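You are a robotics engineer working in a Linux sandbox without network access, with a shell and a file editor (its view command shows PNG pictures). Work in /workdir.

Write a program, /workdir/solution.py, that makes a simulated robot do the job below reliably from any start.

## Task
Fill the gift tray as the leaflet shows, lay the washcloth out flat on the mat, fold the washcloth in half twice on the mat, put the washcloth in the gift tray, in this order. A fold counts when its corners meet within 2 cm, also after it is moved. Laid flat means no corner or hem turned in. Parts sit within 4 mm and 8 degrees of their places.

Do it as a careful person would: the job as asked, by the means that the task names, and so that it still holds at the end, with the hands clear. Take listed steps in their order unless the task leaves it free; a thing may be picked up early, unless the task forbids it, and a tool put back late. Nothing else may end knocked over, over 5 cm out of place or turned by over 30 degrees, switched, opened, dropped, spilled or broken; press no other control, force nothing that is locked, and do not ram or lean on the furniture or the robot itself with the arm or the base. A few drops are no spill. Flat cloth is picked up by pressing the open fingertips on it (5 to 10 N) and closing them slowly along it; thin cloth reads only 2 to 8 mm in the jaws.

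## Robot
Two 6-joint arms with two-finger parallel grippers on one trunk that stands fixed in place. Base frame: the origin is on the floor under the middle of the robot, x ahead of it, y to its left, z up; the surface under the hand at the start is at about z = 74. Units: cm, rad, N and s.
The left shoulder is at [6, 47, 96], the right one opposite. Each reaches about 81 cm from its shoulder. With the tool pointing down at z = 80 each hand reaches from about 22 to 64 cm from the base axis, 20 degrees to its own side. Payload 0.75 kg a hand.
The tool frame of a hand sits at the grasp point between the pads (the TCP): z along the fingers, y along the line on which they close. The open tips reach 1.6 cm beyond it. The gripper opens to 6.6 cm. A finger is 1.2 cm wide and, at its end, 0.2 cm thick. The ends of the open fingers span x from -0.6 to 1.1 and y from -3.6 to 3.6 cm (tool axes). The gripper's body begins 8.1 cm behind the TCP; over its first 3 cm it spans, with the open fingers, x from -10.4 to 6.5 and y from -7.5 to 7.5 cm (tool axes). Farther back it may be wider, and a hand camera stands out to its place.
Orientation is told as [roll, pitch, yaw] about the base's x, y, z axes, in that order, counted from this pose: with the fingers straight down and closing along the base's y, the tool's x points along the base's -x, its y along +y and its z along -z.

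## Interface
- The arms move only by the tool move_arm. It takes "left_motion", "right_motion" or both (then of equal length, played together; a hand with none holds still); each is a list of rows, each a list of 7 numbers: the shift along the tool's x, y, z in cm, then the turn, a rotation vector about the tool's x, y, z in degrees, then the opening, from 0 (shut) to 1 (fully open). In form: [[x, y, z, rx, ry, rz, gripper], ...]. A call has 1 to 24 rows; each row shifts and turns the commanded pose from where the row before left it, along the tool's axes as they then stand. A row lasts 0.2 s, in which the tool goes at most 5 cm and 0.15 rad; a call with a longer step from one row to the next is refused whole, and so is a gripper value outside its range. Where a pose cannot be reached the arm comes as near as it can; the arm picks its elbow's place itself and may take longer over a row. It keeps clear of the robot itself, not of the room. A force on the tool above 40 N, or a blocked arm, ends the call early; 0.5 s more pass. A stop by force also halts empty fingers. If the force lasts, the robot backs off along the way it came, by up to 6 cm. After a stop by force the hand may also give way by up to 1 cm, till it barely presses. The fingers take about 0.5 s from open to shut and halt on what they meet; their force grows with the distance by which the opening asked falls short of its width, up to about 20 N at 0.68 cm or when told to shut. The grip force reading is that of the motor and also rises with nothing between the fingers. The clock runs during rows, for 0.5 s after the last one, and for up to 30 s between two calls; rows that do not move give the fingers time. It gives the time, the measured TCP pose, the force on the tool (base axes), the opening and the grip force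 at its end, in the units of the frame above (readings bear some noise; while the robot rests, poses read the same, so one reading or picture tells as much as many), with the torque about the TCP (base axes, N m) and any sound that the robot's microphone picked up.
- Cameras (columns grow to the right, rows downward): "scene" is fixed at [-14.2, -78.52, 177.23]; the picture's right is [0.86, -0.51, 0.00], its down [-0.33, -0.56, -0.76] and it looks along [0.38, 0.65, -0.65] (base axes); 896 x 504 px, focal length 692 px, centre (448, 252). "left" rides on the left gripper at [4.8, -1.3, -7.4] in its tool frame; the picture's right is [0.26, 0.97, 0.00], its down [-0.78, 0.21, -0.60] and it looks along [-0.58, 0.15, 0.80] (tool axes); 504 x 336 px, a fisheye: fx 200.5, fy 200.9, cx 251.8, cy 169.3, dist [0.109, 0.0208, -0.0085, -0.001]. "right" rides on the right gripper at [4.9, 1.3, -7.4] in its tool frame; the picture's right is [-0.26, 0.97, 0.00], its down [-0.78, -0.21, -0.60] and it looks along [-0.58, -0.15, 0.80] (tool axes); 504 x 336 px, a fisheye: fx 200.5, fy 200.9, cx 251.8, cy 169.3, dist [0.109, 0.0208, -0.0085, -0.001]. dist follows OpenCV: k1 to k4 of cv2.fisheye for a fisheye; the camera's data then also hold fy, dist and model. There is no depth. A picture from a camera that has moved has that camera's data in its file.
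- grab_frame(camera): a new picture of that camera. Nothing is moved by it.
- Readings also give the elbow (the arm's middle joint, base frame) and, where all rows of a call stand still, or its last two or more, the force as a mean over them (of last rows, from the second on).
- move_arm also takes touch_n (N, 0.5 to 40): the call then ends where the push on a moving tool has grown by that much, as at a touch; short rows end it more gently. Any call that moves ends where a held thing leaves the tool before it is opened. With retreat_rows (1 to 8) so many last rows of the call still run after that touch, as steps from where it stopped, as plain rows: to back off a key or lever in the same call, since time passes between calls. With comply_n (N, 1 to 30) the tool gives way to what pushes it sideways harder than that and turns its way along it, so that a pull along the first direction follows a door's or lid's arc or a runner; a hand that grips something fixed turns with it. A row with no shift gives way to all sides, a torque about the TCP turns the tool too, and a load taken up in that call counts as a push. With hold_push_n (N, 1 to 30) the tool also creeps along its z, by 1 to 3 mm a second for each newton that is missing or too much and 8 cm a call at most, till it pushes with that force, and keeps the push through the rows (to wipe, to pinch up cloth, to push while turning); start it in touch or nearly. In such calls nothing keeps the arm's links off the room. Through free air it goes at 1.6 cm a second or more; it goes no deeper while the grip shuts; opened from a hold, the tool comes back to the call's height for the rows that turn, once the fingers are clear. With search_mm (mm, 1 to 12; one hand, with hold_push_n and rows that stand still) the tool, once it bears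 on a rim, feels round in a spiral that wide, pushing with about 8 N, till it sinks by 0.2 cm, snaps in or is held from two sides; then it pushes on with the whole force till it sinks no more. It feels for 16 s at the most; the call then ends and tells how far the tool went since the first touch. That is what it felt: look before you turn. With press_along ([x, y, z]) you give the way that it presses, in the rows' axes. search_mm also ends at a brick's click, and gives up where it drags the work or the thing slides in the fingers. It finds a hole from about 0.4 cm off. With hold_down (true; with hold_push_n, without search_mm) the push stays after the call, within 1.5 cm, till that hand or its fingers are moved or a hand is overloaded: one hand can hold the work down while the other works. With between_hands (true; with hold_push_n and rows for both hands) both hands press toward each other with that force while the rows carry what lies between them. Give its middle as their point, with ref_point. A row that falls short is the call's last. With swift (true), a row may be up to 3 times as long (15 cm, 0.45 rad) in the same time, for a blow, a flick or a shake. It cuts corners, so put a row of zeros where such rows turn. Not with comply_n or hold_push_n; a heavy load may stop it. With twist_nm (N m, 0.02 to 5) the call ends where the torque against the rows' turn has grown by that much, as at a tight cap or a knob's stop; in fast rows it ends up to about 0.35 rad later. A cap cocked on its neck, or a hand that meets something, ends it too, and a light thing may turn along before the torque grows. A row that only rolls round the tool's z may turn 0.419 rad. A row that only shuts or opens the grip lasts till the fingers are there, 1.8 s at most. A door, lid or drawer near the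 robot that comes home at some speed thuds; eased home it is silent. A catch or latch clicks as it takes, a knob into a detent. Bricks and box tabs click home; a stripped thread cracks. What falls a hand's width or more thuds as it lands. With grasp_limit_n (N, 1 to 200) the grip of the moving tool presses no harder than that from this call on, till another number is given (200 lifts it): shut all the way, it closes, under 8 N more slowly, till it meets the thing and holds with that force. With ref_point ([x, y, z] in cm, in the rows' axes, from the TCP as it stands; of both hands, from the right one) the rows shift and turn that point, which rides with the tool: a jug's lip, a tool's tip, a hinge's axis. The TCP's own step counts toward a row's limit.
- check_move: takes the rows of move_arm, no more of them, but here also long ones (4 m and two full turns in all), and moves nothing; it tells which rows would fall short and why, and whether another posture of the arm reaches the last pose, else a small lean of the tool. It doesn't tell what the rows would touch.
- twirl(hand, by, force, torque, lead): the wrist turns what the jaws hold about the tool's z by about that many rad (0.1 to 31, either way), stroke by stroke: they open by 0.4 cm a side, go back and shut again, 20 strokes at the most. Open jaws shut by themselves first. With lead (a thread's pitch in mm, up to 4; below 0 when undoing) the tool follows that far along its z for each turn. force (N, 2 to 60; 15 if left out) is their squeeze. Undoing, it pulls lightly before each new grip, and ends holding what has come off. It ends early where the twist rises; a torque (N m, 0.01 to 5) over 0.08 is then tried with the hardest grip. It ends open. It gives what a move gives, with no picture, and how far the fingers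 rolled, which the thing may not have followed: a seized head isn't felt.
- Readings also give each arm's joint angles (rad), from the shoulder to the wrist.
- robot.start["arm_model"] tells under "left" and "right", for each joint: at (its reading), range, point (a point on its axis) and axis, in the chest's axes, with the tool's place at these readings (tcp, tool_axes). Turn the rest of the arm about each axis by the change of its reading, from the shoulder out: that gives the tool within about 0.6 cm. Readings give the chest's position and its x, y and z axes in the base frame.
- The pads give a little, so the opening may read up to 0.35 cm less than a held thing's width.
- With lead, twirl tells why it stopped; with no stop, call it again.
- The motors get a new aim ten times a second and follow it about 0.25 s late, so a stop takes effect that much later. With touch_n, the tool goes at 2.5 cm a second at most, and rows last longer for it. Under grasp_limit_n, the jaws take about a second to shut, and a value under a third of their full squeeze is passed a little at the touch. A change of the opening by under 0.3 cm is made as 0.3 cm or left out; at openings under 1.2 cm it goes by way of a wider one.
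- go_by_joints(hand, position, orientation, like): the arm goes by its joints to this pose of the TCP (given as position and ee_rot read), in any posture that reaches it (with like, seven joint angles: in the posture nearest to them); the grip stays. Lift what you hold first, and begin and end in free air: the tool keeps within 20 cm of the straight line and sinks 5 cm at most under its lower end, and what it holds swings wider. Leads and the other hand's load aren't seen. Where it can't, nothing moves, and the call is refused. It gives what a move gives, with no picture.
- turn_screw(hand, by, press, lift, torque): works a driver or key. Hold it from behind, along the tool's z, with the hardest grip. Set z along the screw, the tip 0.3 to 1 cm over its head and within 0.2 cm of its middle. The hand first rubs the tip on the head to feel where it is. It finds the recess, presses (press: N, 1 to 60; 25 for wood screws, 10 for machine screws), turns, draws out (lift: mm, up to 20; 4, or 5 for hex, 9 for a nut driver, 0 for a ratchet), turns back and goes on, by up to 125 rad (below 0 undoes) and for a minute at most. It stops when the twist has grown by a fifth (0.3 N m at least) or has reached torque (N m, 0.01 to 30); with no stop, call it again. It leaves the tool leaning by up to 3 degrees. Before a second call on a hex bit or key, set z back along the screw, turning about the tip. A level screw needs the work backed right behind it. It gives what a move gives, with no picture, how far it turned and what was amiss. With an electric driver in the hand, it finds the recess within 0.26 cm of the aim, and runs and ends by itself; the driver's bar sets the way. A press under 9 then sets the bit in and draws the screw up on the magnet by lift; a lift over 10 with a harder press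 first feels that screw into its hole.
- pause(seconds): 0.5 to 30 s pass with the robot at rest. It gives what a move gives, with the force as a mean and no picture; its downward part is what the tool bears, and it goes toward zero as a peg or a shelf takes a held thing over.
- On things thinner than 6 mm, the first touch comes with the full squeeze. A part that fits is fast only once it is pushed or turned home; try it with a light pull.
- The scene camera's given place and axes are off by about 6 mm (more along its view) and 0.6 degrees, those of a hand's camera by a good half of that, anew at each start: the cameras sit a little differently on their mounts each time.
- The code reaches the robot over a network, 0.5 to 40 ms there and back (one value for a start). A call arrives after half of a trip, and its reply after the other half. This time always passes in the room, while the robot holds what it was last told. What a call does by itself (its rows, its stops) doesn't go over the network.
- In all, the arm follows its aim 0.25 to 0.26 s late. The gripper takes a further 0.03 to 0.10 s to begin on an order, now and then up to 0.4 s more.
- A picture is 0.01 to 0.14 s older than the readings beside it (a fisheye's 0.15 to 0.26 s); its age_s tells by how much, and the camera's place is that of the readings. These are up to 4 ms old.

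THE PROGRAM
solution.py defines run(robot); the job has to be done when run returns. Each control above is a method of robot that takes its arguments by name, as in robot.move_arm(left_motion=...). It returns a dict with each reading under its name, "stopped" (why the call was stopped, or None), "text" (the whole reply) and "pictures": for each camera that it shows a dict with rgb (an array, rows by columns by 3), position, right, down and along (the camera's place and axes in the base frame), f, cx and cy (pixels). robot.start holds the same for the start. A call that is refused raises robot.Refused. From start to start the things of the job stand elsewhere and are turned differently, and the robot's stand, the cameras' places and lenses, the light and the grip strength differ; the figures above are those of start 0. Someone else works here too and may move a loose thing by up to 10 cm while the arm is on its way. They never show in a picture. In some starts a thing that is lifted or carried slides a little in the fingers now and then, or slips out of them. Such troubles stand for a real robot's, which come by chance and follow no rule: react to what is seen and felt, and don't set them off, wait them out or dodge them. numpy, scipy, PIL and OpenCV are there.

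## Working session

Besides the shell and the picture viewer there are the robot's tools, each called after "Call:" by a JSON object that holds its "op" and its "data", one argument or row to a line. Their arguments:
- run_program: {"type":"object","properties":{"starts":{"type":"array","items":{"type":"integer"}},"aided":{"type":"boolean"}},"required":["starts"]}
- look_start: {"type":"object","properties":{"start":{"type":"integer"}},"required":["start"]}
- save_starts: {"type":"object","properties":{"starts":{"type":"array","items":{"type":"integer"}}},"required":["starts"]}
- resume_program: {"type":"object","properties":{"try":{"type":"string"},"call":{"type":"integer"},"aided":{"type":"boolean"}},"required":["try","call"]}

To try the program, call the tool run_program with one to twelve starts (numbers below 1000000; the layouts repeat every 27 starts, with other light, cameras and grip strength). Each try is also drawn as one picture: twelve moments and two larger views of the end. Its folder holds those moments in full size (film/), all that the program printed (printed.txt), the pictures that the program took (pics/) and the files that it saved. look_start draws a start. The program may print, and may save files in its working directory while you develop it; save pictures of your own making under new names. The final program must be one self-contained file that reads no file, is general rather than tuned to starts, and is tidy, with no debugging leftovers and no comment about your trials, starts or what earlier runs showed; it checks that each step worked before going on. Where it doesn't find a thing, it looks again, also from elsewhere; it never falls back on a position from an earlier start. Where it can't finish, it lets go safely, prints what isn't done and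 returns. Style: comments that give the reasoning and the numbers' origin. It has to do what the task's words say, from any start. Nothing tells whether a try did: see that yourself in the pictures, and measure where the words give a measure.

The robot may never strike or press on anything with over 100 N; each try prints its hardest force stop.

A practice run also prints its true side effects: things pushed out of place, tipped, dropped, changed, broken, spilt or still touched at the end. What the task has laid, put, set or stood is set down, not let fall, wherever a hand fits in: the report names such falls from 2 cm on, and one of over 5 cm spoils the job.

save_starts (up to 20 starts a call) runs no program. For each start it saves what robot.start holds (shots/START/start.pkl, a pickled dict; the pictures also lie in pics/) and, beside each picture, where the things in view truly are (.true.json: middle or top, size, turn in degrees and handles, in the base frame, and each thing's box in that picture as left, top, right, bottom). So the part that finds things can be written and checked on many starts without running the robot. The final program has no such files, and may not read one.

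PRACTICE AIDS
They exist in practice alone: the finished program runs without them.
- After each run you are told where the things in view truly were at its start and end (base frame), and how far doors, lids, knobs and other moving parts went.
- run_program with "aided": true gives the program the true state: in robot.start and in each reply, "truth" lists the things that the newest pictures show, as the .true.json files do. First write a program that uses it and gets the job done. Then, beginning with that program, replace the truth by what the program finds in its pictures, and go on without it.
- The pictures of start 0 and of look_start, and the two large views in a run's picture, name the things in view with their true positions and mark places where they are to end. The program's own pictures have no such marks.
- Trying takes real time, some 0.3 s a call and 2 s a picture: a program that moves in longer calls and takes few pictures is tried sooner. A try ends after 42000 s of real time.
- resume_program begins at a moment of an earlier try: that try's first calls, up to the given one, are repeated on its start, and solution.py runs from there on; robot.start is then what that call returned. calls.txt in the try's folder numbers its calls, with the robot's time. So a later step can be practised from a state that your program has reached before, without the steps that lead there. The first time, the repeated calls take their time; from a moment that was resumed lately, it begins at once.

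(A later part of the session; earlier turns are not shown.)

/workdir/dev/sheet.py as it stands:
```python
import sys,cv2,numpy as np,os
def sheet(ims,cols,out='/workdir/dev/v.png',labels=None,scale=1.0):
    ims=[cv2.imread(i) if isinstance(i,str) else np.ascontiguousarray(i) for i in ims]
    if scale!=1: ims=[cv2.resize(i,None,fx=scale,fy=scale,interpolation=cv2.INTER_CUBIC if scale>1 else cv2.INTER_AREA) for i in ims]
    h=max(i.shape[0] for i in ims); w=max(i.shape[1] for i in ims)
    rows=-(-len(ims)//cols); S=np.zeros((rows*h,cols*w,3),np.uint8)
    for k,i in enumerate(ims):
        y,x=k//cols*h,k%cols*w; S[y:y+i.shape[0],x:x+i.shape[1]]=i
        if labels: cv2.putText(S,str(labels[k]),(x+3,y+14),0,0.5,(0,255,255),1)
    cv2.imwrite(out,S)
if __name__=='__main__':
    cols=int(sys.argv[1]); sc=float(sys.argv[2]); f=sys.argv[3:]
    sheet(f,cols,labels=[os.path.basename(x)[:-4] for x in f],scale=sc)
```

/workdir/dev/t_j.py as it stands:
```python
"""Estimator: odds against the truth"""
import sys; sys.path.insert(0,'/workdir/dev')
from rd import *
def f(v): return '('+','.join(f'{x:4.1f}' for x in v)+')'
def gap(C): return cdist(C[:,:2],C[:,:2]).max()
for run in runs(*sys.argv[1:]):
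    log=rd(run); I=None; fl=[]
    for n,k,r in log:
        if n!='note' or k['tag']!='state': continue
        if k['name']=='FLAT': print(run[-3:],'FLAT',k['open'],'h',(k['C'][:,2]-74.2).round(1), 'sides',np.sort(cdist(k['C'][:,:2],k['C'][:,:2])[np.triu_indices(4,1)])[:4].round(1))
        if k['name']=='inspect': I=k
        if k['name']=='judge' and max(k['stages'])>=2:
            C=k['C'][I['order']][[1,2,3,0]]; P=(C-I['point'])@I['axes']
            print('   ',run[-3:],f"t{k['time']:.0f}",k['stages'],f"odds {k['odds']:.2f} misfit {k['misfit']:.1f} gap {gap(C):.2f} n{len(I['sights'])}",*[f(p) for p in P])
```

```bash
cd /workdir; cat dev/rd.py; python3 dev/t_g7.py 028 029 | cut -c1-230; python3 dev/t_j.py 029 | grep -v FLAT
```

```text
import sys,pickle,glob; sys.path.insert(0,'/workdir/dev')
import os,time
SRC=sorted(glob.glob('/workdir/src/[a-y]_*.py'))
exec(''.join(open(f).read() for f in SRC))
from sheet import sheet
np.set_printoptions(precision=2,suppress=True,linewidth=200)
import functools
@functools.lru_cache(2)
def _chunk(run,k): return pickle.load(open(f'/workdir/runs/{run}/pics_{k}.pkl','rb'))
class Pic(dict):
    def __getitem__(s,key):
        v=dict.__getitem__(s,key)
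        return cv2.imdecode(_chunk(s.run,v//70)[v%70],cv2.IMREAD_UNCHANGED) if key=='rgb' else v
def rd(run):
    log=pickle.load(open(f'/workdir/runs/{run}/log.pkl','rb'))
    for n,k,r in log[1:]:
        for c,p in list((r.get('pictures') or {}).items()):
            if isinstance(p['rgb'],int): r['pictures'][c]=Pic(p); r['pictures'][c].run=run
    return log
def runs(*prefixes): return sorted(f.split('/')[-2] for r in prefixes for f in glob.glob(f'/workdir/runs/{r}*/log.pkl'))
def calls(log): return [e for e in log if e[0] not in ('note','start')]
def tdict(tr): return {a['name']+('_goal' if 'top' in a and a['name']=='gift tray' else ''):a for a in tr or []}
def views(log, final=True, only=None):
    """Views of a log; calibration pictures get the final calibration"""
    st=log[0][2]; arms={h:Arm(h,st) for h in ('left','right')}; out=[]; tr=tdict(st.get('truth'))
    cal=[k for n,k,r in log if n=='note' and k['tag']=='cal']
    for n,k,r in log:
        if r.get('truth'): tr={**tr,**tdict(r['truth'])}
        if n=='grab_frame': pic=r['pictures'][k['camera']]
        if n=='note' and k['tag']=='view' and (only is None or k['n'] in only):
            a=arms[k['arm']]; a.q=k['q']; a.errors=k['errors']; a.mounts=k['mounts']; a.width=k['width']
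            if final and cal and k['n']<=cal[0]['n']: a.errors=cal[0]['errors'][a.name]; a.mounts=cal[0]['mounts'][a.name]
            v=View(pic,a.tool@a.mount(),a); v.balance(k['colour']); v.truth=tr; v.n=k['n']; v.width=a.width; out.append(v)
    return out
def bgr(v): return np.uint8(v.rgb[:,:,::-1]).copy()
def TPv(v,name): a=v.truth[name]; return upright(*a['centre'],a.get('yaw',0))
def rectify(v,F,xr,yr,res,z=0):
    X,Y=np.meshgrid(np.arange(xr[0],xr[1],res),np.arange(yr[1],yr[0],-res))
    uv=v.project(apply(F,np.stack([X,Y,np.full_like(X,z)],-1))).astype(np.float32)
    return cv2.remap(bgr(v),uv[...,0],uv[...,1],cv2.INTER_CUBIC)
def says(run, grep=''):
    for n,k,r in rd(run):
        if n=='note' and k['tag']=='say' and grep in k['text']: print(f"[{k['n']} t{k['time']:.0f}]",k['text'])
def shots(log):
    """(call number, camera, picture, scene tag)"""
    out=[]; n=0
    for i,(nm,k,r) in enumerate(log):
        if nm in('note','start'): continue
        n+=1
        if nm=='grab_frame':
            nx=log[i+1][1] if i+1<len(log) else {}
            out.append((n,k['camera'],r['pictures'][k['camera']],nx.get('name','')))
    return out
def crop(p,P,half=130):
    C=inv(camera_pose(p)); c=apply(C,P); u=np.array([p['cx'],p['cy']])+p['f']*c[:2]/c[2]; h=int(half*140/c[2])
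    im=cv2.getRectSubPix(np.ascontiguousarray(p['rgb'][:,:,::-1]),(3*h,2*h),tuple(map(float,u))); return cv2.resize(im,(504,336),interpolation=cv2.INTER_CUBIC)
def film(run,lo=0,hi=9999,cams=('scene','left','right'),cols=5,scale=0.75,P=(40,0,85),half=130,out='/workdir/dev/v.png',show=True):
    S=[s for s in shots(rd(run)) if lo<=s[0]<=hi and s[1] in cams]
    ims=[crop(p,P,half) if c=='scene' else p['rgb'][:,:,::-1] for n,c,p,t in S]; lab=[f'{run[-2:]} {n} {c[0]} {t}' for n,c,p,t in S]
    if show: sheet(ims,cols,labels=lab,scale=scale,out=out)
    return ims,lab
TN={'tray':'gift tray','insert':'wooden insert','candle':'lavender candle','bottle':'bath salts bottle','lip balm':'lip balm','soap':'honey soap','card':'gift card','card rest':'card rest'}
SHAPES=[TRAY,INSERT,CANDLE,BOTTLE,BALM,SOAP,CARD,REST]
def calG(log):
    cal=[k for n,k,r in log if n=='note' and k['tag']=='cal'][0]
    for n,k,r in log:
        t=tdict(r.get('truth'))
        if 'mat' in t: return cal['mat']@inv(upright(*t['mat']['top'],0))
def truepose(tr,sh,G):
    a=tr[TN[sh.name]]; return G@upright(*a['centre'],a['yaw'])@pose((0,0,-a['size'][2]/2))
28382 a ( 1.58, 2.39) len (28.15, 2.32) pin ( 1.17,-6.34) F 12 w0.45 drawn (-0.28,-0.38) far-tip (25.83, 8.03) near-tip (-3.01, 6.46,-2.28) land (-3.51,-5.99, 1.70) down (-3.80, 0.83, 3.80) mid (-1.79, 1.49) mv (-0.05, 0.05)
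28382 a ( 0.99, 0.61) len (29.16,-0.34) pin ( 1.16,-7.19) F 12 w0.67 drawn (-1.95, 0.07) far-tip (25.01, 7.14) near-tip (-2.82, 5.75,-0.45) land (-3.51,-6.96, 1.55) down (-3.94,-0.96, 2.75) mid ( 0.46,-0.44) mv ( 0.05, 0.05)
28382 a ( 1.19, 1.21) len (29.10,-0.19) pin ( 1.25,-5.76) F  7 w0.70 drawn (-1.60, 0.19) far-tip (25.59, 5.84) near-tip (-2.50, 5.09, 0.21) land (-3.50,-5.89, 1.33) down (-3.39,-0.72, 2.85) mid ( 0.30,-0.60) mv ( 0.10, 0.10)
28385 a ( 0.81, 1.90) len (29.05, 0.33) pin ( 1.03,-7.34) F 15 w0.56 drawn (-1.80, 0.11) far-tip (25.44, 7.60) near-tip (-3.27, 6.02,-0.55) land (-3.70,-7.41, 1.72) down (-3.85,-1.08, 2.95) mid (-0.40,-0.25) mv ( 0.00, 0.05)
28385 a ( 0.70, 0.07) len (28.90,-0.15) pin ( 0.89,-6.20) F  4 w0.80 drawn (-1.37, 0.17) far-tip (25.97, 5.87) near-tip (-2.40, 5.21, 0.27) land (-3.87,-6.01, 1.38) down (-4.90,-0.78, 4.20) mid (-0.57, 0.15) mv ( 0.10, 0.01)
28390 a ( 0.10, 0.20) len (29.20,-0.18) pin ( 1.20,-7.19) F 16 w0.65 drawn (-1.45, 0.02) far-tip (25.52, 7.12) near-tip (-1.59, 6.62, 1.83) land (-3.51,-7.09, 1.65) down (-2.86,-0.76, 3.80) mid (-0.06,-0.55) mv ( 0.20, 0.10)
28390 a ( 1.07, 0.75) len (29.00,-0.55) pin ( 1.25,-5.99) F 15 w0.62 drawn (-1.73, 0.68) far-tip (25.15, 6.25) near-tip (-1.93, 5.33, 1.55) land (-3.56,-5.99, 1.69) down (-4.08,-0.63, 3.15) mid (-0.29,-0.26) mv ( 0.25, 0.01)
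28390 a ( 0.71, 0.62) len (29.21,-0.45) pin ( 1.28,-7.20) F 14 w0.57 drawn (-1.55, 0.22) far-tip (25.52, 6.87) near-tip (-2.78, 6.34, 0.02) land (-3.38,-7.34, 1.51) down (-3.72,-1.13, 2.80) mid ( 0.35,-0.60) mv (-0.01, 0.05)
28396 a ( 0.95, 1.24) len (29.17, 0.20) pin ( 1.06,-6.07) F 10 w0.65 drawn (-2.11, 0.11) far-tip (24.96, 6.40) near-tip (-2.67, 5.16, 0.56) land (-3.49,-6.15, 1.92) down (-3.56,-0.90, 3.00) mid ( 0.02,-0.50) mv ( 0.10, 0.05)
28396 a ( 0.50, 0.70) len (29.20, 0.00) pin ( 1.13,-7.19) F 10 w0.54 drawn (-1.75, 0.11) far-tip (25.32, 7.31) near-tip (-2.54, 6.65, 0.83) land (-3.43,-7.48, 1.83) down (-3.30,-0.83, 3.25) mid ( 0.35,-0.40) mv ( 0.05,-0.00)
28398 a ( 0.59, 0.32) len (29.12,-0.11) pin ( 1.14,-7.12) F 14 w0.66 drawn (-2.10, 0.02) far-tip (24.77, 7.24) near-tip (-2.91, 6.15, 0.27) land (-3.42,-7.00, 1.65) down (-4.37,-0.81, 2.75) mid (-0.54,-0.17) mv ( 0.20, 0.11)
28398 a ( 0.88, 1.02) len (29.10,-0.00) pin ( 1.23,-5.88) F 13 w0.66 drawn (-2.10, 0.21) far-tip (24.79, 6.30) near-tip (-2.44, 4.99, 0.82) land (-3.28,-5.98, 2.16) down (-3.79,-0.66, 3.15) mid (-0.05,-0.15) mv ( 0.10, 0.00)
28404 a ( 0.67, 0.63) len (29.15,-0.38) pin ( 1.10,-5.90) F 19 w0.68 drawn (-1.62, 0.37) far-tip (25.49, 6.09) near-tip (-2.19, 5.04, 0.86) land (-3.43,-5.93, 1.64) down (-3.66,-0.98, 3.05) mid ( 0.06,-0.30) mv ( 0.10, 0.00)
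29409 a ( 0.80, 1.30) len (29.15, 0.54) pin ( 1.09,-7.05) F 13 w0.52 drawn (-1.20,-0.20) far-tip (25.90, 7.49) near-tip (-2.40, 6.50,-0.20) land (-3.61,-7.19, 1.75) down (-2.70,-0.51, 2.95) mid (-2.05, 0.39) mv (-0.00, 0.10)
29409 a ( 1.62, 0.65) len (29.02, 0.08) pin ( 0.71,-7.52) F 13 w0.55 drawn (-1.60,-0.10) far-tip (25.70, 7.43) near-tip (-2.63, 6.83,-0.78) land (-3.43,-7.30, 1.69) down (-3.23,-0.80, 2.85) mid (-1.19, 0.24) mv (-0.10, 0.00)
29412 a ( 0.65, 0.94) len (29.35,-0.05) pin ( 0.91,-7.94) F  9 w0.90 drawn (-1.39,-0.28) far-tip (26.24, 7.13) near-tip (-2.51, 6.35,-0.91) land (-3.58,-7.22, 1.47) down (-4.49,-0.36, 4.05) mid (-0.84, 0.65) mv ( 0.00, 0.00)
29414 a ( 1.13, 1.78) len (29.01, 0.29) pin ( 1.26,-6.90) F 14 w0.80 drawn (-1.75, 0.03) far-tip (25.10, 7.07) near-tip (-3.18, 5.76,-0.76) land (-3.45,-7.49, 1.69) down (-3.07,-1.19, 2.30) mid ( 0.04,-0.65) mv ( 0.05, 0.05)
29414 a ( 1.00, 1.28) len (28.90,-0.15) pin ( 1.25,-6.94) F 10 w0.65 drawn (-1.76, 0.11) far-tip (25.14, 6.90) near-tip (-2.62, 5.98, 0.59) land (-3.60,-7.65, 1.58) down (-3.54,-1.53, 3.00) mid ( 0.41,-1.37) mv (-0.00, 0.05)
29417 a ( 0.48, 0.52) len (29.58,-0.32) pin ( 1.28,-7.51) F 12 w0.66 drawn (-1.86, 0.14) far-tip (25.49, 7.37) near-tip (-2.85, 6.53, 0.26) land (-3.88,-7.24, 1.56) down (-4.08,-0.54, 3.55) mid (-0.76, 0.33) mv ( 0.00, 0.00)
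29420 a ( 0.37, 0.52) len (29.19, 0.19) pin ( 1.24,-7.70) F 10 w0.59 drawn (-1.65,-0.05) far-tip (25.46, 7.71) near-tip (-2.55, 6.99, 0.53) land (-3.52,-7.28, 1.75) down (-3.99,-0.23, 2.80) mid (-0.67, 0.31) mv ( 0.50,-0.02)
29420 a ( 0.70, 0.50) len (29.25,-0.09) pin ( 1.38,-7.29) F 17 w0.70 drawn (-1.60,-0.05) far-tip (25.40, 7.01) near-tip (-2.75, 6.30, 0.36) land (-3.18,-7.46, 2.07) down (-3.75,-1.35, 3.00) mid ( 0.65,-0.60) mv ( 0.10, 0.05)
29422 a ( 0.29, 1.13) len (28.88, 0.06) pin ( 1.20,-6.77) F 14 w0.57 drawn (-1.32, 0.12) far-tip (25.43, 7.19) near-tip (-2.85, 6.09, 0.66) land (-3.53,-7.52, 1.79) down (-3.70,-1.22, 3.40) mid ( 0.30,-0.98) mv ( 0.36,-0.07)
29422 a ( 0.34, 0.83) len (29.48,-0.13) pin ( 1.39,-6.63) F 14 w0.57 drawn (-1.71, 0.08) far-tip (25.42, 6.63) near-tip (-2.53, 5.67, 0.77) land (-3.38,-6.99, 1.51) down (-2.57,-1.23, 2.95) mid ( 1.28,-1.07) mv (-0.00, 0.05)
29431 a ( 0.58, 0.52) len (29.27,-0.09) pin ( 1.31,-7.27) F 14 w0.55 drawn (-1.45, 0.10) far-tip (25.43, 7.62) near-tip (-2.41, 6.66, 1.10) land (-3.47,-7.42, 1.88) down (-3.67,-0.98, 2.95) mid ( 0.06,-0.40) mv ( 0.15, 0.06)
29431 a ( 0.45, 0.64) len (28.68, 0.03) pin ( 1.51,-7.29) F 14 w0.62 drawn (-1.26, 0.11) far-tip (24.90, 7.37) near-tip (-2.81, 6.51, 1.02) land (-3.29,-7.86, 1.77) down (-3.55,-1.42, 3.30) mid ( 0.32,-0.88) mv ( 0.20, 0.01)
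    409 t748 [2] odds 0.03 misfit 15.6 gap 2.91 n5 (-0.7,-1.1, 0.3) (-0.2,-0.9, 0.8) (-1.9,-0.1, 1.3) (-3.1,-1.0, 2.9)
    409 t811 [2, 3] odds 0.09 misfit 27.7 gap 3.40 n3 (-0.4,-1.6, 0.6) (-0.3,-1.1, 1.0) (-1.9,-0.2, 0.9) (-3.3, 0.3, 2.6)
    412 t1095 [2] odds 0.12 misfit 10.8 gap 2.62 n5 (-1.6,-0.5, 0.5) (-0.1,-1.9, 0.4) (-1.2,-0.2, 1.0) (-2.0,-0.1, 2.0)
    412 t1170 [2, 3] odds 0.29 misfit 25.8 gap 2.79 n5 (-1.1,-2.7, 0.3) ( 0.1,-1.6, 1.0) (-0.6,-0.5, 0.7) (-2.1,-0.1, 1.9)
    414 t580 [2] odds 0.46 misfit 10.4 gap 3.89 n5 (-1.1,-1.9, 0.3) (-1.0,-0.5, 0.7) (-0.3,-0.1, 1.0) (-1.4,-3.8, 2.2)
    414 t656 [2, 3] odds 0.17 misfit 19.7 gap 3.30 n5 (-0.4,-2.5, 0.3) (-0.8,-0.4, 0.3) (-0.2,-0.1, 0.7) (-1.5,-3.2, 2.4)
    420 t683 [2] odds 0.14 misfit 12.6 gap 3.62 n5 (-3.0,-2.4, 0.2) (-0.3,-1.5, 1.4) (-0.2,-0.1, 1.8) (-1.5,-0.3, 2.5)
    420 t755 [2, 3] odds 0.21 misfit 15.4 gap 2.25 n4 (-1.4,-1.0, 0.3) (-0.3,-1.6, 0.6) (-0.3,-0.1, 0.5) (-2.0,-0.2, 1.4)
    422 t748 [2] odds 0.69 misfit 7.3 gap 2.90 n5 (-0.6,-0.1, 0.3) (-0.0,-0.0, 0.7) (-0.3,-1.2, 1.4) (-1.9,-2.3, 2.5)
    422 t1160 [1, 0, 2] odds 0.72 misfit 15.7 gap 2.28 n5 (-2.3,-0.0, 0.3) (-1.8,-0.4, 0.9) (-0.2,-0.9, 1.3) (-1.3,-1.5, 2.6)
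    422 t1270 [1, 0, 2, 3] odds 0.18 misfit 61.6 gap 3.19 n5 (-3.3, 0.1, 0.3) (-2.3, 0.1, 0.6) (-0.2,-0.2, 0.3) (-0.9,-0.3, 1.9)
    425 t1103 [2] odds 0.68 misfit 9.6 gap 13.65 n4 (-1.4,-2.3, 0.3) (-0.0,-1.5, 1.8) (-5.4, 1.1, 3.1) (-10.6,-10.2, 4.0)
    431 t704 [2] odds 0.81 misfit 5.6 gap 3.42 n5 (-1.4,-3.3, 1.0) (-0.9,-0.0, 0.3) (-0.5, 0.1, 1.1) (-0.4,-1.4, 3.5)
    431 t770 [2, 3] odds 0.87 misfit 38.9 gap 2.90 n3 (-1.8,-3.0, 1.0) (-1.8,-0.1, 0.3) (-0.7,-0.3, 1.1) (-0.4,-2.2, 3.3)
```

```bash
cd /workdir; python3 dev/t_g8.py | head -17 | cut -c1-200; cat dev/t_g6.py | head -30; python3 dev/t_g6.py 028 029 | cut -c1-220 | tail -45
```

```text
028/9
n24 sd0.61 res0.56 loo0.57 1:3.31(0.12) dpin:-0.85(0.33)
n24 sd0.61 res0.56 loo0.61 1:3.32(0.12) dpin:-0.70(0.37) free:-0.33(0.36)
n24 sd0.61 res0.54 loo0.62 1:3.32(0.11) dpin:-0.97(0.39) free:-0.38(0.34) len:1.12(0.67)
n24 sd0.61 res0.55 loo0.62 1:3.27(0.12) dpin:-0.93(0.39) free:-0.33(0.35) len:1.19(0.68) inset:-0.16(0.19)
n24 sd0.61 res0.55 loo0.63 1:3.37(0.13) dpin:-0.71(0.47) free:-0.24(0.40) len:0.73(0.76) pinx:0.83(1.03) ax:-0.15(0.41)
n24 sd0.61 res0.49 loo0.69 1:3.36(0.12) dpin:-1.05(0.38) free:-0.62(0.35) len:1.17(0.63) left:-0.39(0.30) w:0.95(1.30) h:-1.23(0.62)
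n24 sd0.61 res0.52 loo0.58 1:3.36(0.12) dpin:-0.63(0.37) pinx:1.05(0.84) drawn:-0.73(0.45) ax:-0.35(0.39)
n24 sd0.61 res0.40 loo0.49 1:3.22(0.10) dpin:-0.87(0.31) free:-0.15(0.26) ax:-0.61(0.29) ay:0.54(0.28) by:-0.46(0.20) skew:-1.48(0.41)
n24 sd0.61 res0.56 loo0.62 1:3.38(0.13) dpin:-0.67(0.36) free:-0.37(0.35) ax:-0.45(0.34)
[ 0.78  0.67 -0.02  0.31 -0.03  0.    0.36  0.07  0.13 -0.65 -0.31  0.16 -1.64 -0.42  0.18 -0.16  0.24 -0.09 -0.33  0.38 -0.19  0.93  0.06 -0.41]
n24 sd0.49 res0.28 loo0.29 1:-0.24(0.06) dpin:1.17(0.17)
n24 sd0.49 res0.38 loo0.39 1:-0.30(0.08) dfar:1.03(0.25)
n24 sd0.49 res0.27 loo0.29 1:-0.24(0.06) dpin:0.96(0.21) dfar:0.37(0.23)
n24 sd0.49 res0.28 loo0.31 1:-0.24(0.06) dpin:1.34(0.20) inset:-0.02(0.11) ay:0.11(0.15) by:0.21(0.15)
n24 sd0.49 res0.28 loo0.34 1:-0.26(0.07) dpin:1.06(0.18) free:0.24(0.18) left:0.07(0.16)
all
"""Fold errors with vision: what was seen against the truth."""
import sys; sys.path.insert(0,'/workdir/dev')
from rd import *
def f(v): return '('+','.join(f'{x:5.2f}' for x in v)+')'
def gap(C): return cdist(C[:,:2],C[:,:2]).max()
for run in runs(*[a for a in sys.argv[1:] if a[0]!='-']):
    log=rd(run); S={}
    for n,k,r in log:
        if n!='note' or k['tag']!='state': continue
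        nm=k['name']; S[nm]=k
        if nm=='lifted' and 'hem' in S and 'hl' not in S: S['hl']=k
        if nm=='hem': S.pop('hl',None)
        if nm=='hreleased':
            o=k['order']; C=k['C'][o]; way=unit(level(C[1]-C[0])); out=np.cross(way,UP); out*=-np.sign(out[0]); A=np.c_[way,out,UP]
            h=S['hlook']; e=[(h['seen'][i]-h['C'][o][i])@A for i in(0,1)]; h0=S['hem']; e0=[(h0['seen'][i]-h0['C'][o][j])@A for i,j in((0,3),(1,2))]
            print(run[-3:],f"t{k['time']:.0f} F1 hem err",f(e0[0][:2]),f(e0[1][:2]),'w',S['hl']['ws'],'look err',f(e[0][:2]),f(e[1][:2]),'x',C[:2,0].round(1),'a',f(((C[3]-C[0])@A)[:2]),'b',f(((C[2]-C[1])@A)[:2]),'h',f(C[:,2]-74.2))
        if nm=='released':
            b=S['before']; o=b['order']; way,out=b['d'],-b['h']; A=np.c_[way,out,UP]; C=b['C'][o]; a=(C[3]-C[0])@A; bb=(C[2]-C[1])@A
            es=(b['start']-(C[0]+C[3])/2)@A; g=S['goal']; eg=(g['goal']-g['C'][o][1:3].mean(0))@A
            C=k['C'][o]; P=(C-np.r_[(C[1,:2]+C[2,:2])/2,74.2])@A; lower=P[2]-P[1]; upper=P[3]-P[0]; mid=(P[3]+P[0])/2
            mv=(C[1:3].mean(0)-g['C'][o][1:3].mean(0))@A; tp=((C[0]+C[3])/2-S['down']['tip'])@A; pr=(S['pressed']['tip']-(b['C'][o][0]+b['C'][o][3])/2)@A
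            print('       F2 start err',f(es[:2]),'goal err',f(eg[:2]),'pinch',f(pr[:2]),f"w{S['lifted']['w']:.2f} l{S['down']['lean']}",'far moved',f(mv[:2]),'top-tip',f(tp[:2]),'mid',f(mid[:2]),'up',f(upper[:2]),f'{gap(C):.2f}')
       F2 start err ( 0.00, 0.00) goal err ( 0.00, 0.00) pinch ( 1.25,-5.99) w0.62 l2 far moved ( 0.25, 0.01) top-tip ( 3.52, 5.74) mid (-0.29,-0.26) up ( 1.29, 0.36) 1.33
390 t842 F1 hem err (-0.16, 0.17) ( 0.13, 0.34) w [0.26, 0.29] look err (-0.11, 0.39) ( 0.08, 0.45) x [29.7 35.3] a ( 0.71, 0.63) b (-0.08, 0.49) h ( 0.50, 0.20, 1.60, 0.90)
       F2 start err ( 0.00, 0.00) goal err ( 0.00, 0.00) pinch ( 1.28,-7.20) w0.57 l8 far moved (-0.01, 0.05) top-tip ( 3.72, 6.78) mid ( 0.35,-0.60) up ( 1.28, 0.20) 1.35
396 t425 F1 hem err (-0.27, 0.11) ( 0.18, 0.33) w [0.38, 0.38] look err (-0.03, 0.20) ( 0.20, 0.49) x [28.  28.2] a ( 0.99, 1.21) b ( 0.70,-0.50) h ( 0.60, 0.40, 0.60, 0.50)
       F2 start err ( 0.00, 0.00) goal err ( 0.00, 0.00) pinch ( 1.06,-6.07) w0.65 l6 far moved ( 0.10, 0.05) top-tip ( 3.61, 5.70) mid ( 0.02,-0.50) up ( 1.26, 1.05) 1.64
396 t605 F1 hem err ( 0.03, 0.27) ( 0.07, 0.16) w [0.38, 0.38] look err (-0.20, 0.19) ( 0.15, 0.32) x [28.5 27.6] a ( 0.52, 0.68) b ( 0.48,-0.82) h ( 0.50, 0.30, 0.90, 0.60)
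       F2 start err ( 0.00, 0.00) goal err ( 0.00, 0.00) pinch ( 1.13,-7.19) w0.54 l8 far moved ( 0.05,-0.00) top-tip ( 3.82, 7.08) mid ( 0.35,-0.40) up ( 1.20, 0.59) 1.39
398 t364 F1 hem err (-0.24, 0.06) ( 0.05, 0.27) w [0.35, 0.38] look err (-0.14, 0.35) ( 0.23, 0.48) x [27.7 28.5] a ( 0.59, 0.32) b ( 0.41,-0.49) h ( 0.30, 0.50, 1.40, 1.00)
       F2 start err ( 0.00, 0.00) goal err ( 0.00, 0.00) pinch ( 1.14,-7.12) w0.66 l6 far moved ( 0.20, 0.11) top-tip ( 3.08, 6.93) mid (-0.54,-0.17) up ( 1.09, 0.24) 1.30
398 t655 F1 hem err (-0.36, 0.10) ( 0.20, 0.16) w [0.32, 0.38] look err (-0.14, 0.33) ( 0.10, 0.44) x [28.2 27.9] a ( 0.91, 0.99) b ( 0.49,-0.61) h ( 0.30, 0.30, 0.90, 0.90)
       F2 start err ( 0.00, 0.00) goal err ( 0.00, 0.00) pinch ( 1.23,-5.88) w0.66 l4 far moved ( 0.10, 0.00) top-tip ( 3.33, 5.83) mid (-0.05,-0.15) up ( 1.19, 0.62) 1.34
404 t285 F1 hem err (-0.15, 0.23) ( 0.23, 0.09) w [0.25, 0.28] look err (-0.25, 0.15) ( 0.15, 0.31) x [27.2 28.2] a ( 0.67, 0.63) b ( 0.72,-0.57) h ( 0.30, 0.30, 1.30, 1.50)
       F2 start err ( 0.00, 0.00) goal err ( 0.00, 0.00) pinch ( 1.10,-5.90) w0.68 l2 far moved ( 0.10, 0.00) top-tip ( 3.59, 5.64) mid ( 0.06,-0.30) up ( 0.97, 0.55) 1.12
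409 t648 F1 hem err (-0.07, 0.18) ( 0.03, 0.28) w [0.26, 0.22] look err (-0.01, 0.18) ( 0.21, 0.22) x [33.6 32.6] a ( 0.84, 1.27) b ( 0.51, 0.18) h ( 0.30, 0.30, 0.90, 1.60)
       F2 start err ( 0.13, 0.13) goal err ( 0.10,-0.03) pinch ( 1.09,-7.05) w0.52 l6 far moved (-0.00, 0.10) top-tip ( 1.56, 7.68) mid (-2.05, 0.39) up ( 1.20, 1.00) 2.91
409 t991 F1 hem err (-0.05, 0.16) ( 0.08, 0.26) w [0.26, 0.22] look err ( 0.10, 0.23) ( 0.28, 0.28) x [34.5 33.1] a ( 1.63, 0.62) b ( 0.39,-0.22) h ( 0.30, 0.30, 1.10, 2.50)
       F2 start err (-0.48,-0.21) goal err ( 0.14,-0.29) pinch ( 0.71,-7.52) w0.55 l5 far moved (-0.05, 0.00) top-tip ( 2.14, 7.54) mid (-1.19, 0.24) up ( 0.64, 1.28) 1.73
412 t963 F1 hem err (-0.11, 0.17) (-0.02, 0.06) w [0.25, 0.25] look err (-0.23, 0.19) (-0.00, 0.29) x [27.4 28.4] a ( 0.67, 0.92) b ( 0.72,-0.58) h ( 0.30, 0.70, 0.70, 1.20)
       F2 start err ( 0.12,-0.05) goal err ( 0.10,-0.09) pinch ( 0.91,-7.94) w0.90 l1 far moved ( 0.00, 0.00) top-tip ( 2.74, 7.87) mid (-0.84, 0.65) up ( 0.65, 0.84) 1.62
414 t476 F1 hem err (-0.04, 0.17) ( 0.07, 0.17) w [0.27, 0.27] look err (-0.03, 0.43) ( 0.29, 0.02) x [32.8 30.8] a ( 1.42, 3.52) b ( 0.09, 1.40) h ( 0.30, 0.30, 1.20, 1.10)
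       F2 start err ( 0.48, 1.17) goal err (-0.05, 0.52) pinch ( 1.64,-6.15) w0.68 l0 far moved ( 0.15,-0.10) top-tip ( 4.03, 6.02) mid ( 0.18,-0.75) up ( 1.28, 3.67) 3.89
414 t1037 F1 hem err (-0.16, 0.21) ( 0.20,-0.01) w [0.27, 0.27] look err (-0.03, 0.43) ( 0.29, 0.06) x [30.6 28.4] a ( 1.22, 1.72) b ( 0.46,-0.53) h ( 0.30, 0.30, 1.20, 1.20)
       F2 start err ( 0.17, 0.37) goal err ( 0.03,-0.24) pinch ( 1.26,-6.90) w0.80 l0 far moved ( 0.05, 0.05) top-tip ( 3.54, 6.89) mid ( 0.04,-0.65) up ( 1.03, 1.48) 1.80
414 t1249 F1 hem err (-0.08, 0.21) ( 0.07, 0.19) w [0.27, 0.27] look err (-0.39, 0.18) ( 0.41, 0.40) x [26.8 28.4] a ( 1.03, 1.26) b ( 0.71,-0.16) h ( 0.30, 0.30, 1.50, 0.90)
       F2 start err ( 0.03, 0.09) goal err ( 0.08,-0.45) pinch ( 1.25,-6.94) w0.65 l0 far moved (-0.00, 0.05) top-tip ( 4.00, 6.33) mid ( 0.41,-1.37) up ( 1.15, 0.69) 1.80
417 t608 F1 hem err ( 0.03, 0.08) ( 0.16, 0.14) w [0.24, 0.24] look err (-0.20, 0.18) (-0.22, 0.22) x [31.6 33. ] a ( 0.49, 0.51) b ( 0.21,-0.49) h ( 0.30, 0.30, 1.20, 1.60)
       F2 start err ( 0.17,-0.20) goal err (-0.31,-0.08) pinch ( 1.28,-7.51) w0.66 l1 far moved ( 0.00, 0.00) top-tip ( 3.12, 7.57) mid (-0.76, 0.33) up ( 0.99, 0.43) 1.46
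420 t512 F1 hem err (-0.15, 0.20) ( 0.02, 0.13) w [0.26, 0.26] look err (-0.45, 0.08) (-0.04, 0.16) x [26.9 28.1] a ( 0.38, 0.51) b ( 0.52,-0.68) h ( 0.50, 0.30, 1.20, 1.50)
       F2 start err ( 0.01,-0.38) goal err (-0.04,-0.03) pinch ( 1.24,-7.70) w0.59 l10 far moved ( 0.50,-0.02) top-tip ( 3.35, 7.57) mid (-0.67, 0.31) up ( 1.49, 0.29) 1.71
420 t1002 F1 hem err (-0.28, 0.21) ( 0.26, 0.17) w [0.26, 0.26] look err (-0.21, 0.12) ( 0.18, 0.26) x [28.4 28.2] a ( 0.71, 0.49) b ( 0.59,-0.61) h ( 0.30, 0.30, 0.80, 1.90)
       F2 start err ( 0.05,-0.17) goal err ( 0.16,-0.22) pinch ( 1.38,-7.29) w0.70 l10 far moved ( 0.10, 0.05) top-tip ( 3.93, 6.91) mid ( 0.65,-0.60) up ( 1.30, 0.20) 1.79
422 t598 F1 hem err (-0.12, 0.16) ( 0.31, 0.14) w [0.23, 0.27] look err (-0.37, 0.02) ( 0.11, 0.34) x [28.6 30.5] a ( 0.32, 1.13) b ( 0.10, 0.01) h ( 0.40, 0.40, 1.10, 1.30)
       F2 start err ( 0.22, 0.22) goal err (-0.08,-0.25) pinch ( 1.20,-6.77) w0.57 l16 far moved ( 0.36,-0.07) top-tip ( 4.18, 6.48) mid ( 0.30,-0.98) up ( 1.52, 0.85) 1.75
422 t1060 F1 hem err ( 0.04, 0.28) ( 0.21, 0.15) w [0.23, 0.25] look err (-0.26, 0.04) ( 0.04, 0.28) x [26.9 28.1] a ( 0.36, 0.82) b ( 0.42,-0.48) h ( 0.30, 0.30, 1.50, 1.00)
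       F2 start err ( 0.28, 0.16) goal err ( 0.08,-0.07) pinch ( 1.39,-6.63) w0.57 l11 far moved (-0.00, 0.05) top-tip ( 4.66, 5.98) mid ( 1.28,-1.07) up ( 1.16, 0.58) 2.28
423 t1080 F1 hem err (-0.59,-0.10) ( 0.02, 0.24) w [0.27, 0.27] look err (-0.18, 3.00) ( 0.22, 2.14) x [32.5 31. ] a ( 0.89, 3.76) b ( 0.72, 0.46) h ( 0.30, 0.50, 2.00, 1.40)
       F2 start err (-0.08, 1.39) goal err (-0.47, 1.35) pinch ( 1.04,-5.77) w0.61 l11 far moved ( 0.10, 0.00) top-tip (-0.88, 2.84) mid (-5.12,-2.85) up ( 7.11, 9.37) 12.11
425 t999 F1 hem err (-0.29, 0.19) ( 0.06, 0.10) w [0.28, 0.71] look err ( 0.13, 2.42) ( 0.28, 2.47) x [31.6 29.8] a ( 1.25, 3.93) b ( 0.77, 1.05) h ( 0.30, 0.30, 1.80, 2.40)
       F2 start err ( 0.07, 1.13) goal err (-0.36, 1.43) pinch ( 1.29,-6.11) w0.62 l7 far moved ( 0.80,-0.40) top-tip (-1.76, 2.15) mid (-6.94,-3.37) up ( 3.97,11.81) 13.65
431 t506 F1 hem err (-0.06, 0.25) (-0.14, 0.10) w [0.26, 0.26] look err (-0.05, 0.30) ( 0.50, 0.02) x [31.5 28.7] a ( 2.43, 2.49) b ( 0.89,-0.18) h ( 0.30, 0.30, 1.60, 0.90)
       F2 start err ( 0.16, 0.27) goal err ( 0.14,-0.24) pinch ( 1.22,-6.90) w0.65 l4 far moved ( 0.05, 0.10) top-tip ( 3.88, 6.18) mid ( 0.56,-1.17) up ( 0.17, 1.99) 2.33
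431 t885 F1 hem err (-0.13, 0.26) (-0.11, 0.05) w [0.24, 0.24] look err (-0.06, 0.17) ( 0.04, 0.13) x [28.5 28.7] a ( 0.59, 0.51) b ( 0.91,-0.99) h ( 0.60, 0.30, 1.20, 1.80)
       F2 start err ( 0.14,-0.17) goal err (-0.14,-0.00) pinch ( 1.31,-7.27) w0.55 l4 far moved ( 0.15, 0.06) top-tip ( 3.69, 7.08) mid ( 0.06,-0.40) up ( 1.18, 0.44) 1.35
431 t1150 F1 hem err (-0.03, 0.34) (-0.07, 0.07) w [0.24, 0.26] look err (-0.42,-0.02) ( 0.09, 0.45) x [29.  30.6] a ( 0.46, 0.63) b (-0.50,-0.03) h ( 0.50, 0.30, 1.90, 1.80)
       F2 start err ( 0.25,-0.05) goal err ( 0.09,-0.46) pinch ( 1.51,-7.29) w0.62 l8 far moved ( 0.20, 0.01) top-tip ( 3.80, 6.99) mid ( 0.32,-0.88) up ( 1.28, 0.30) 1.32
```

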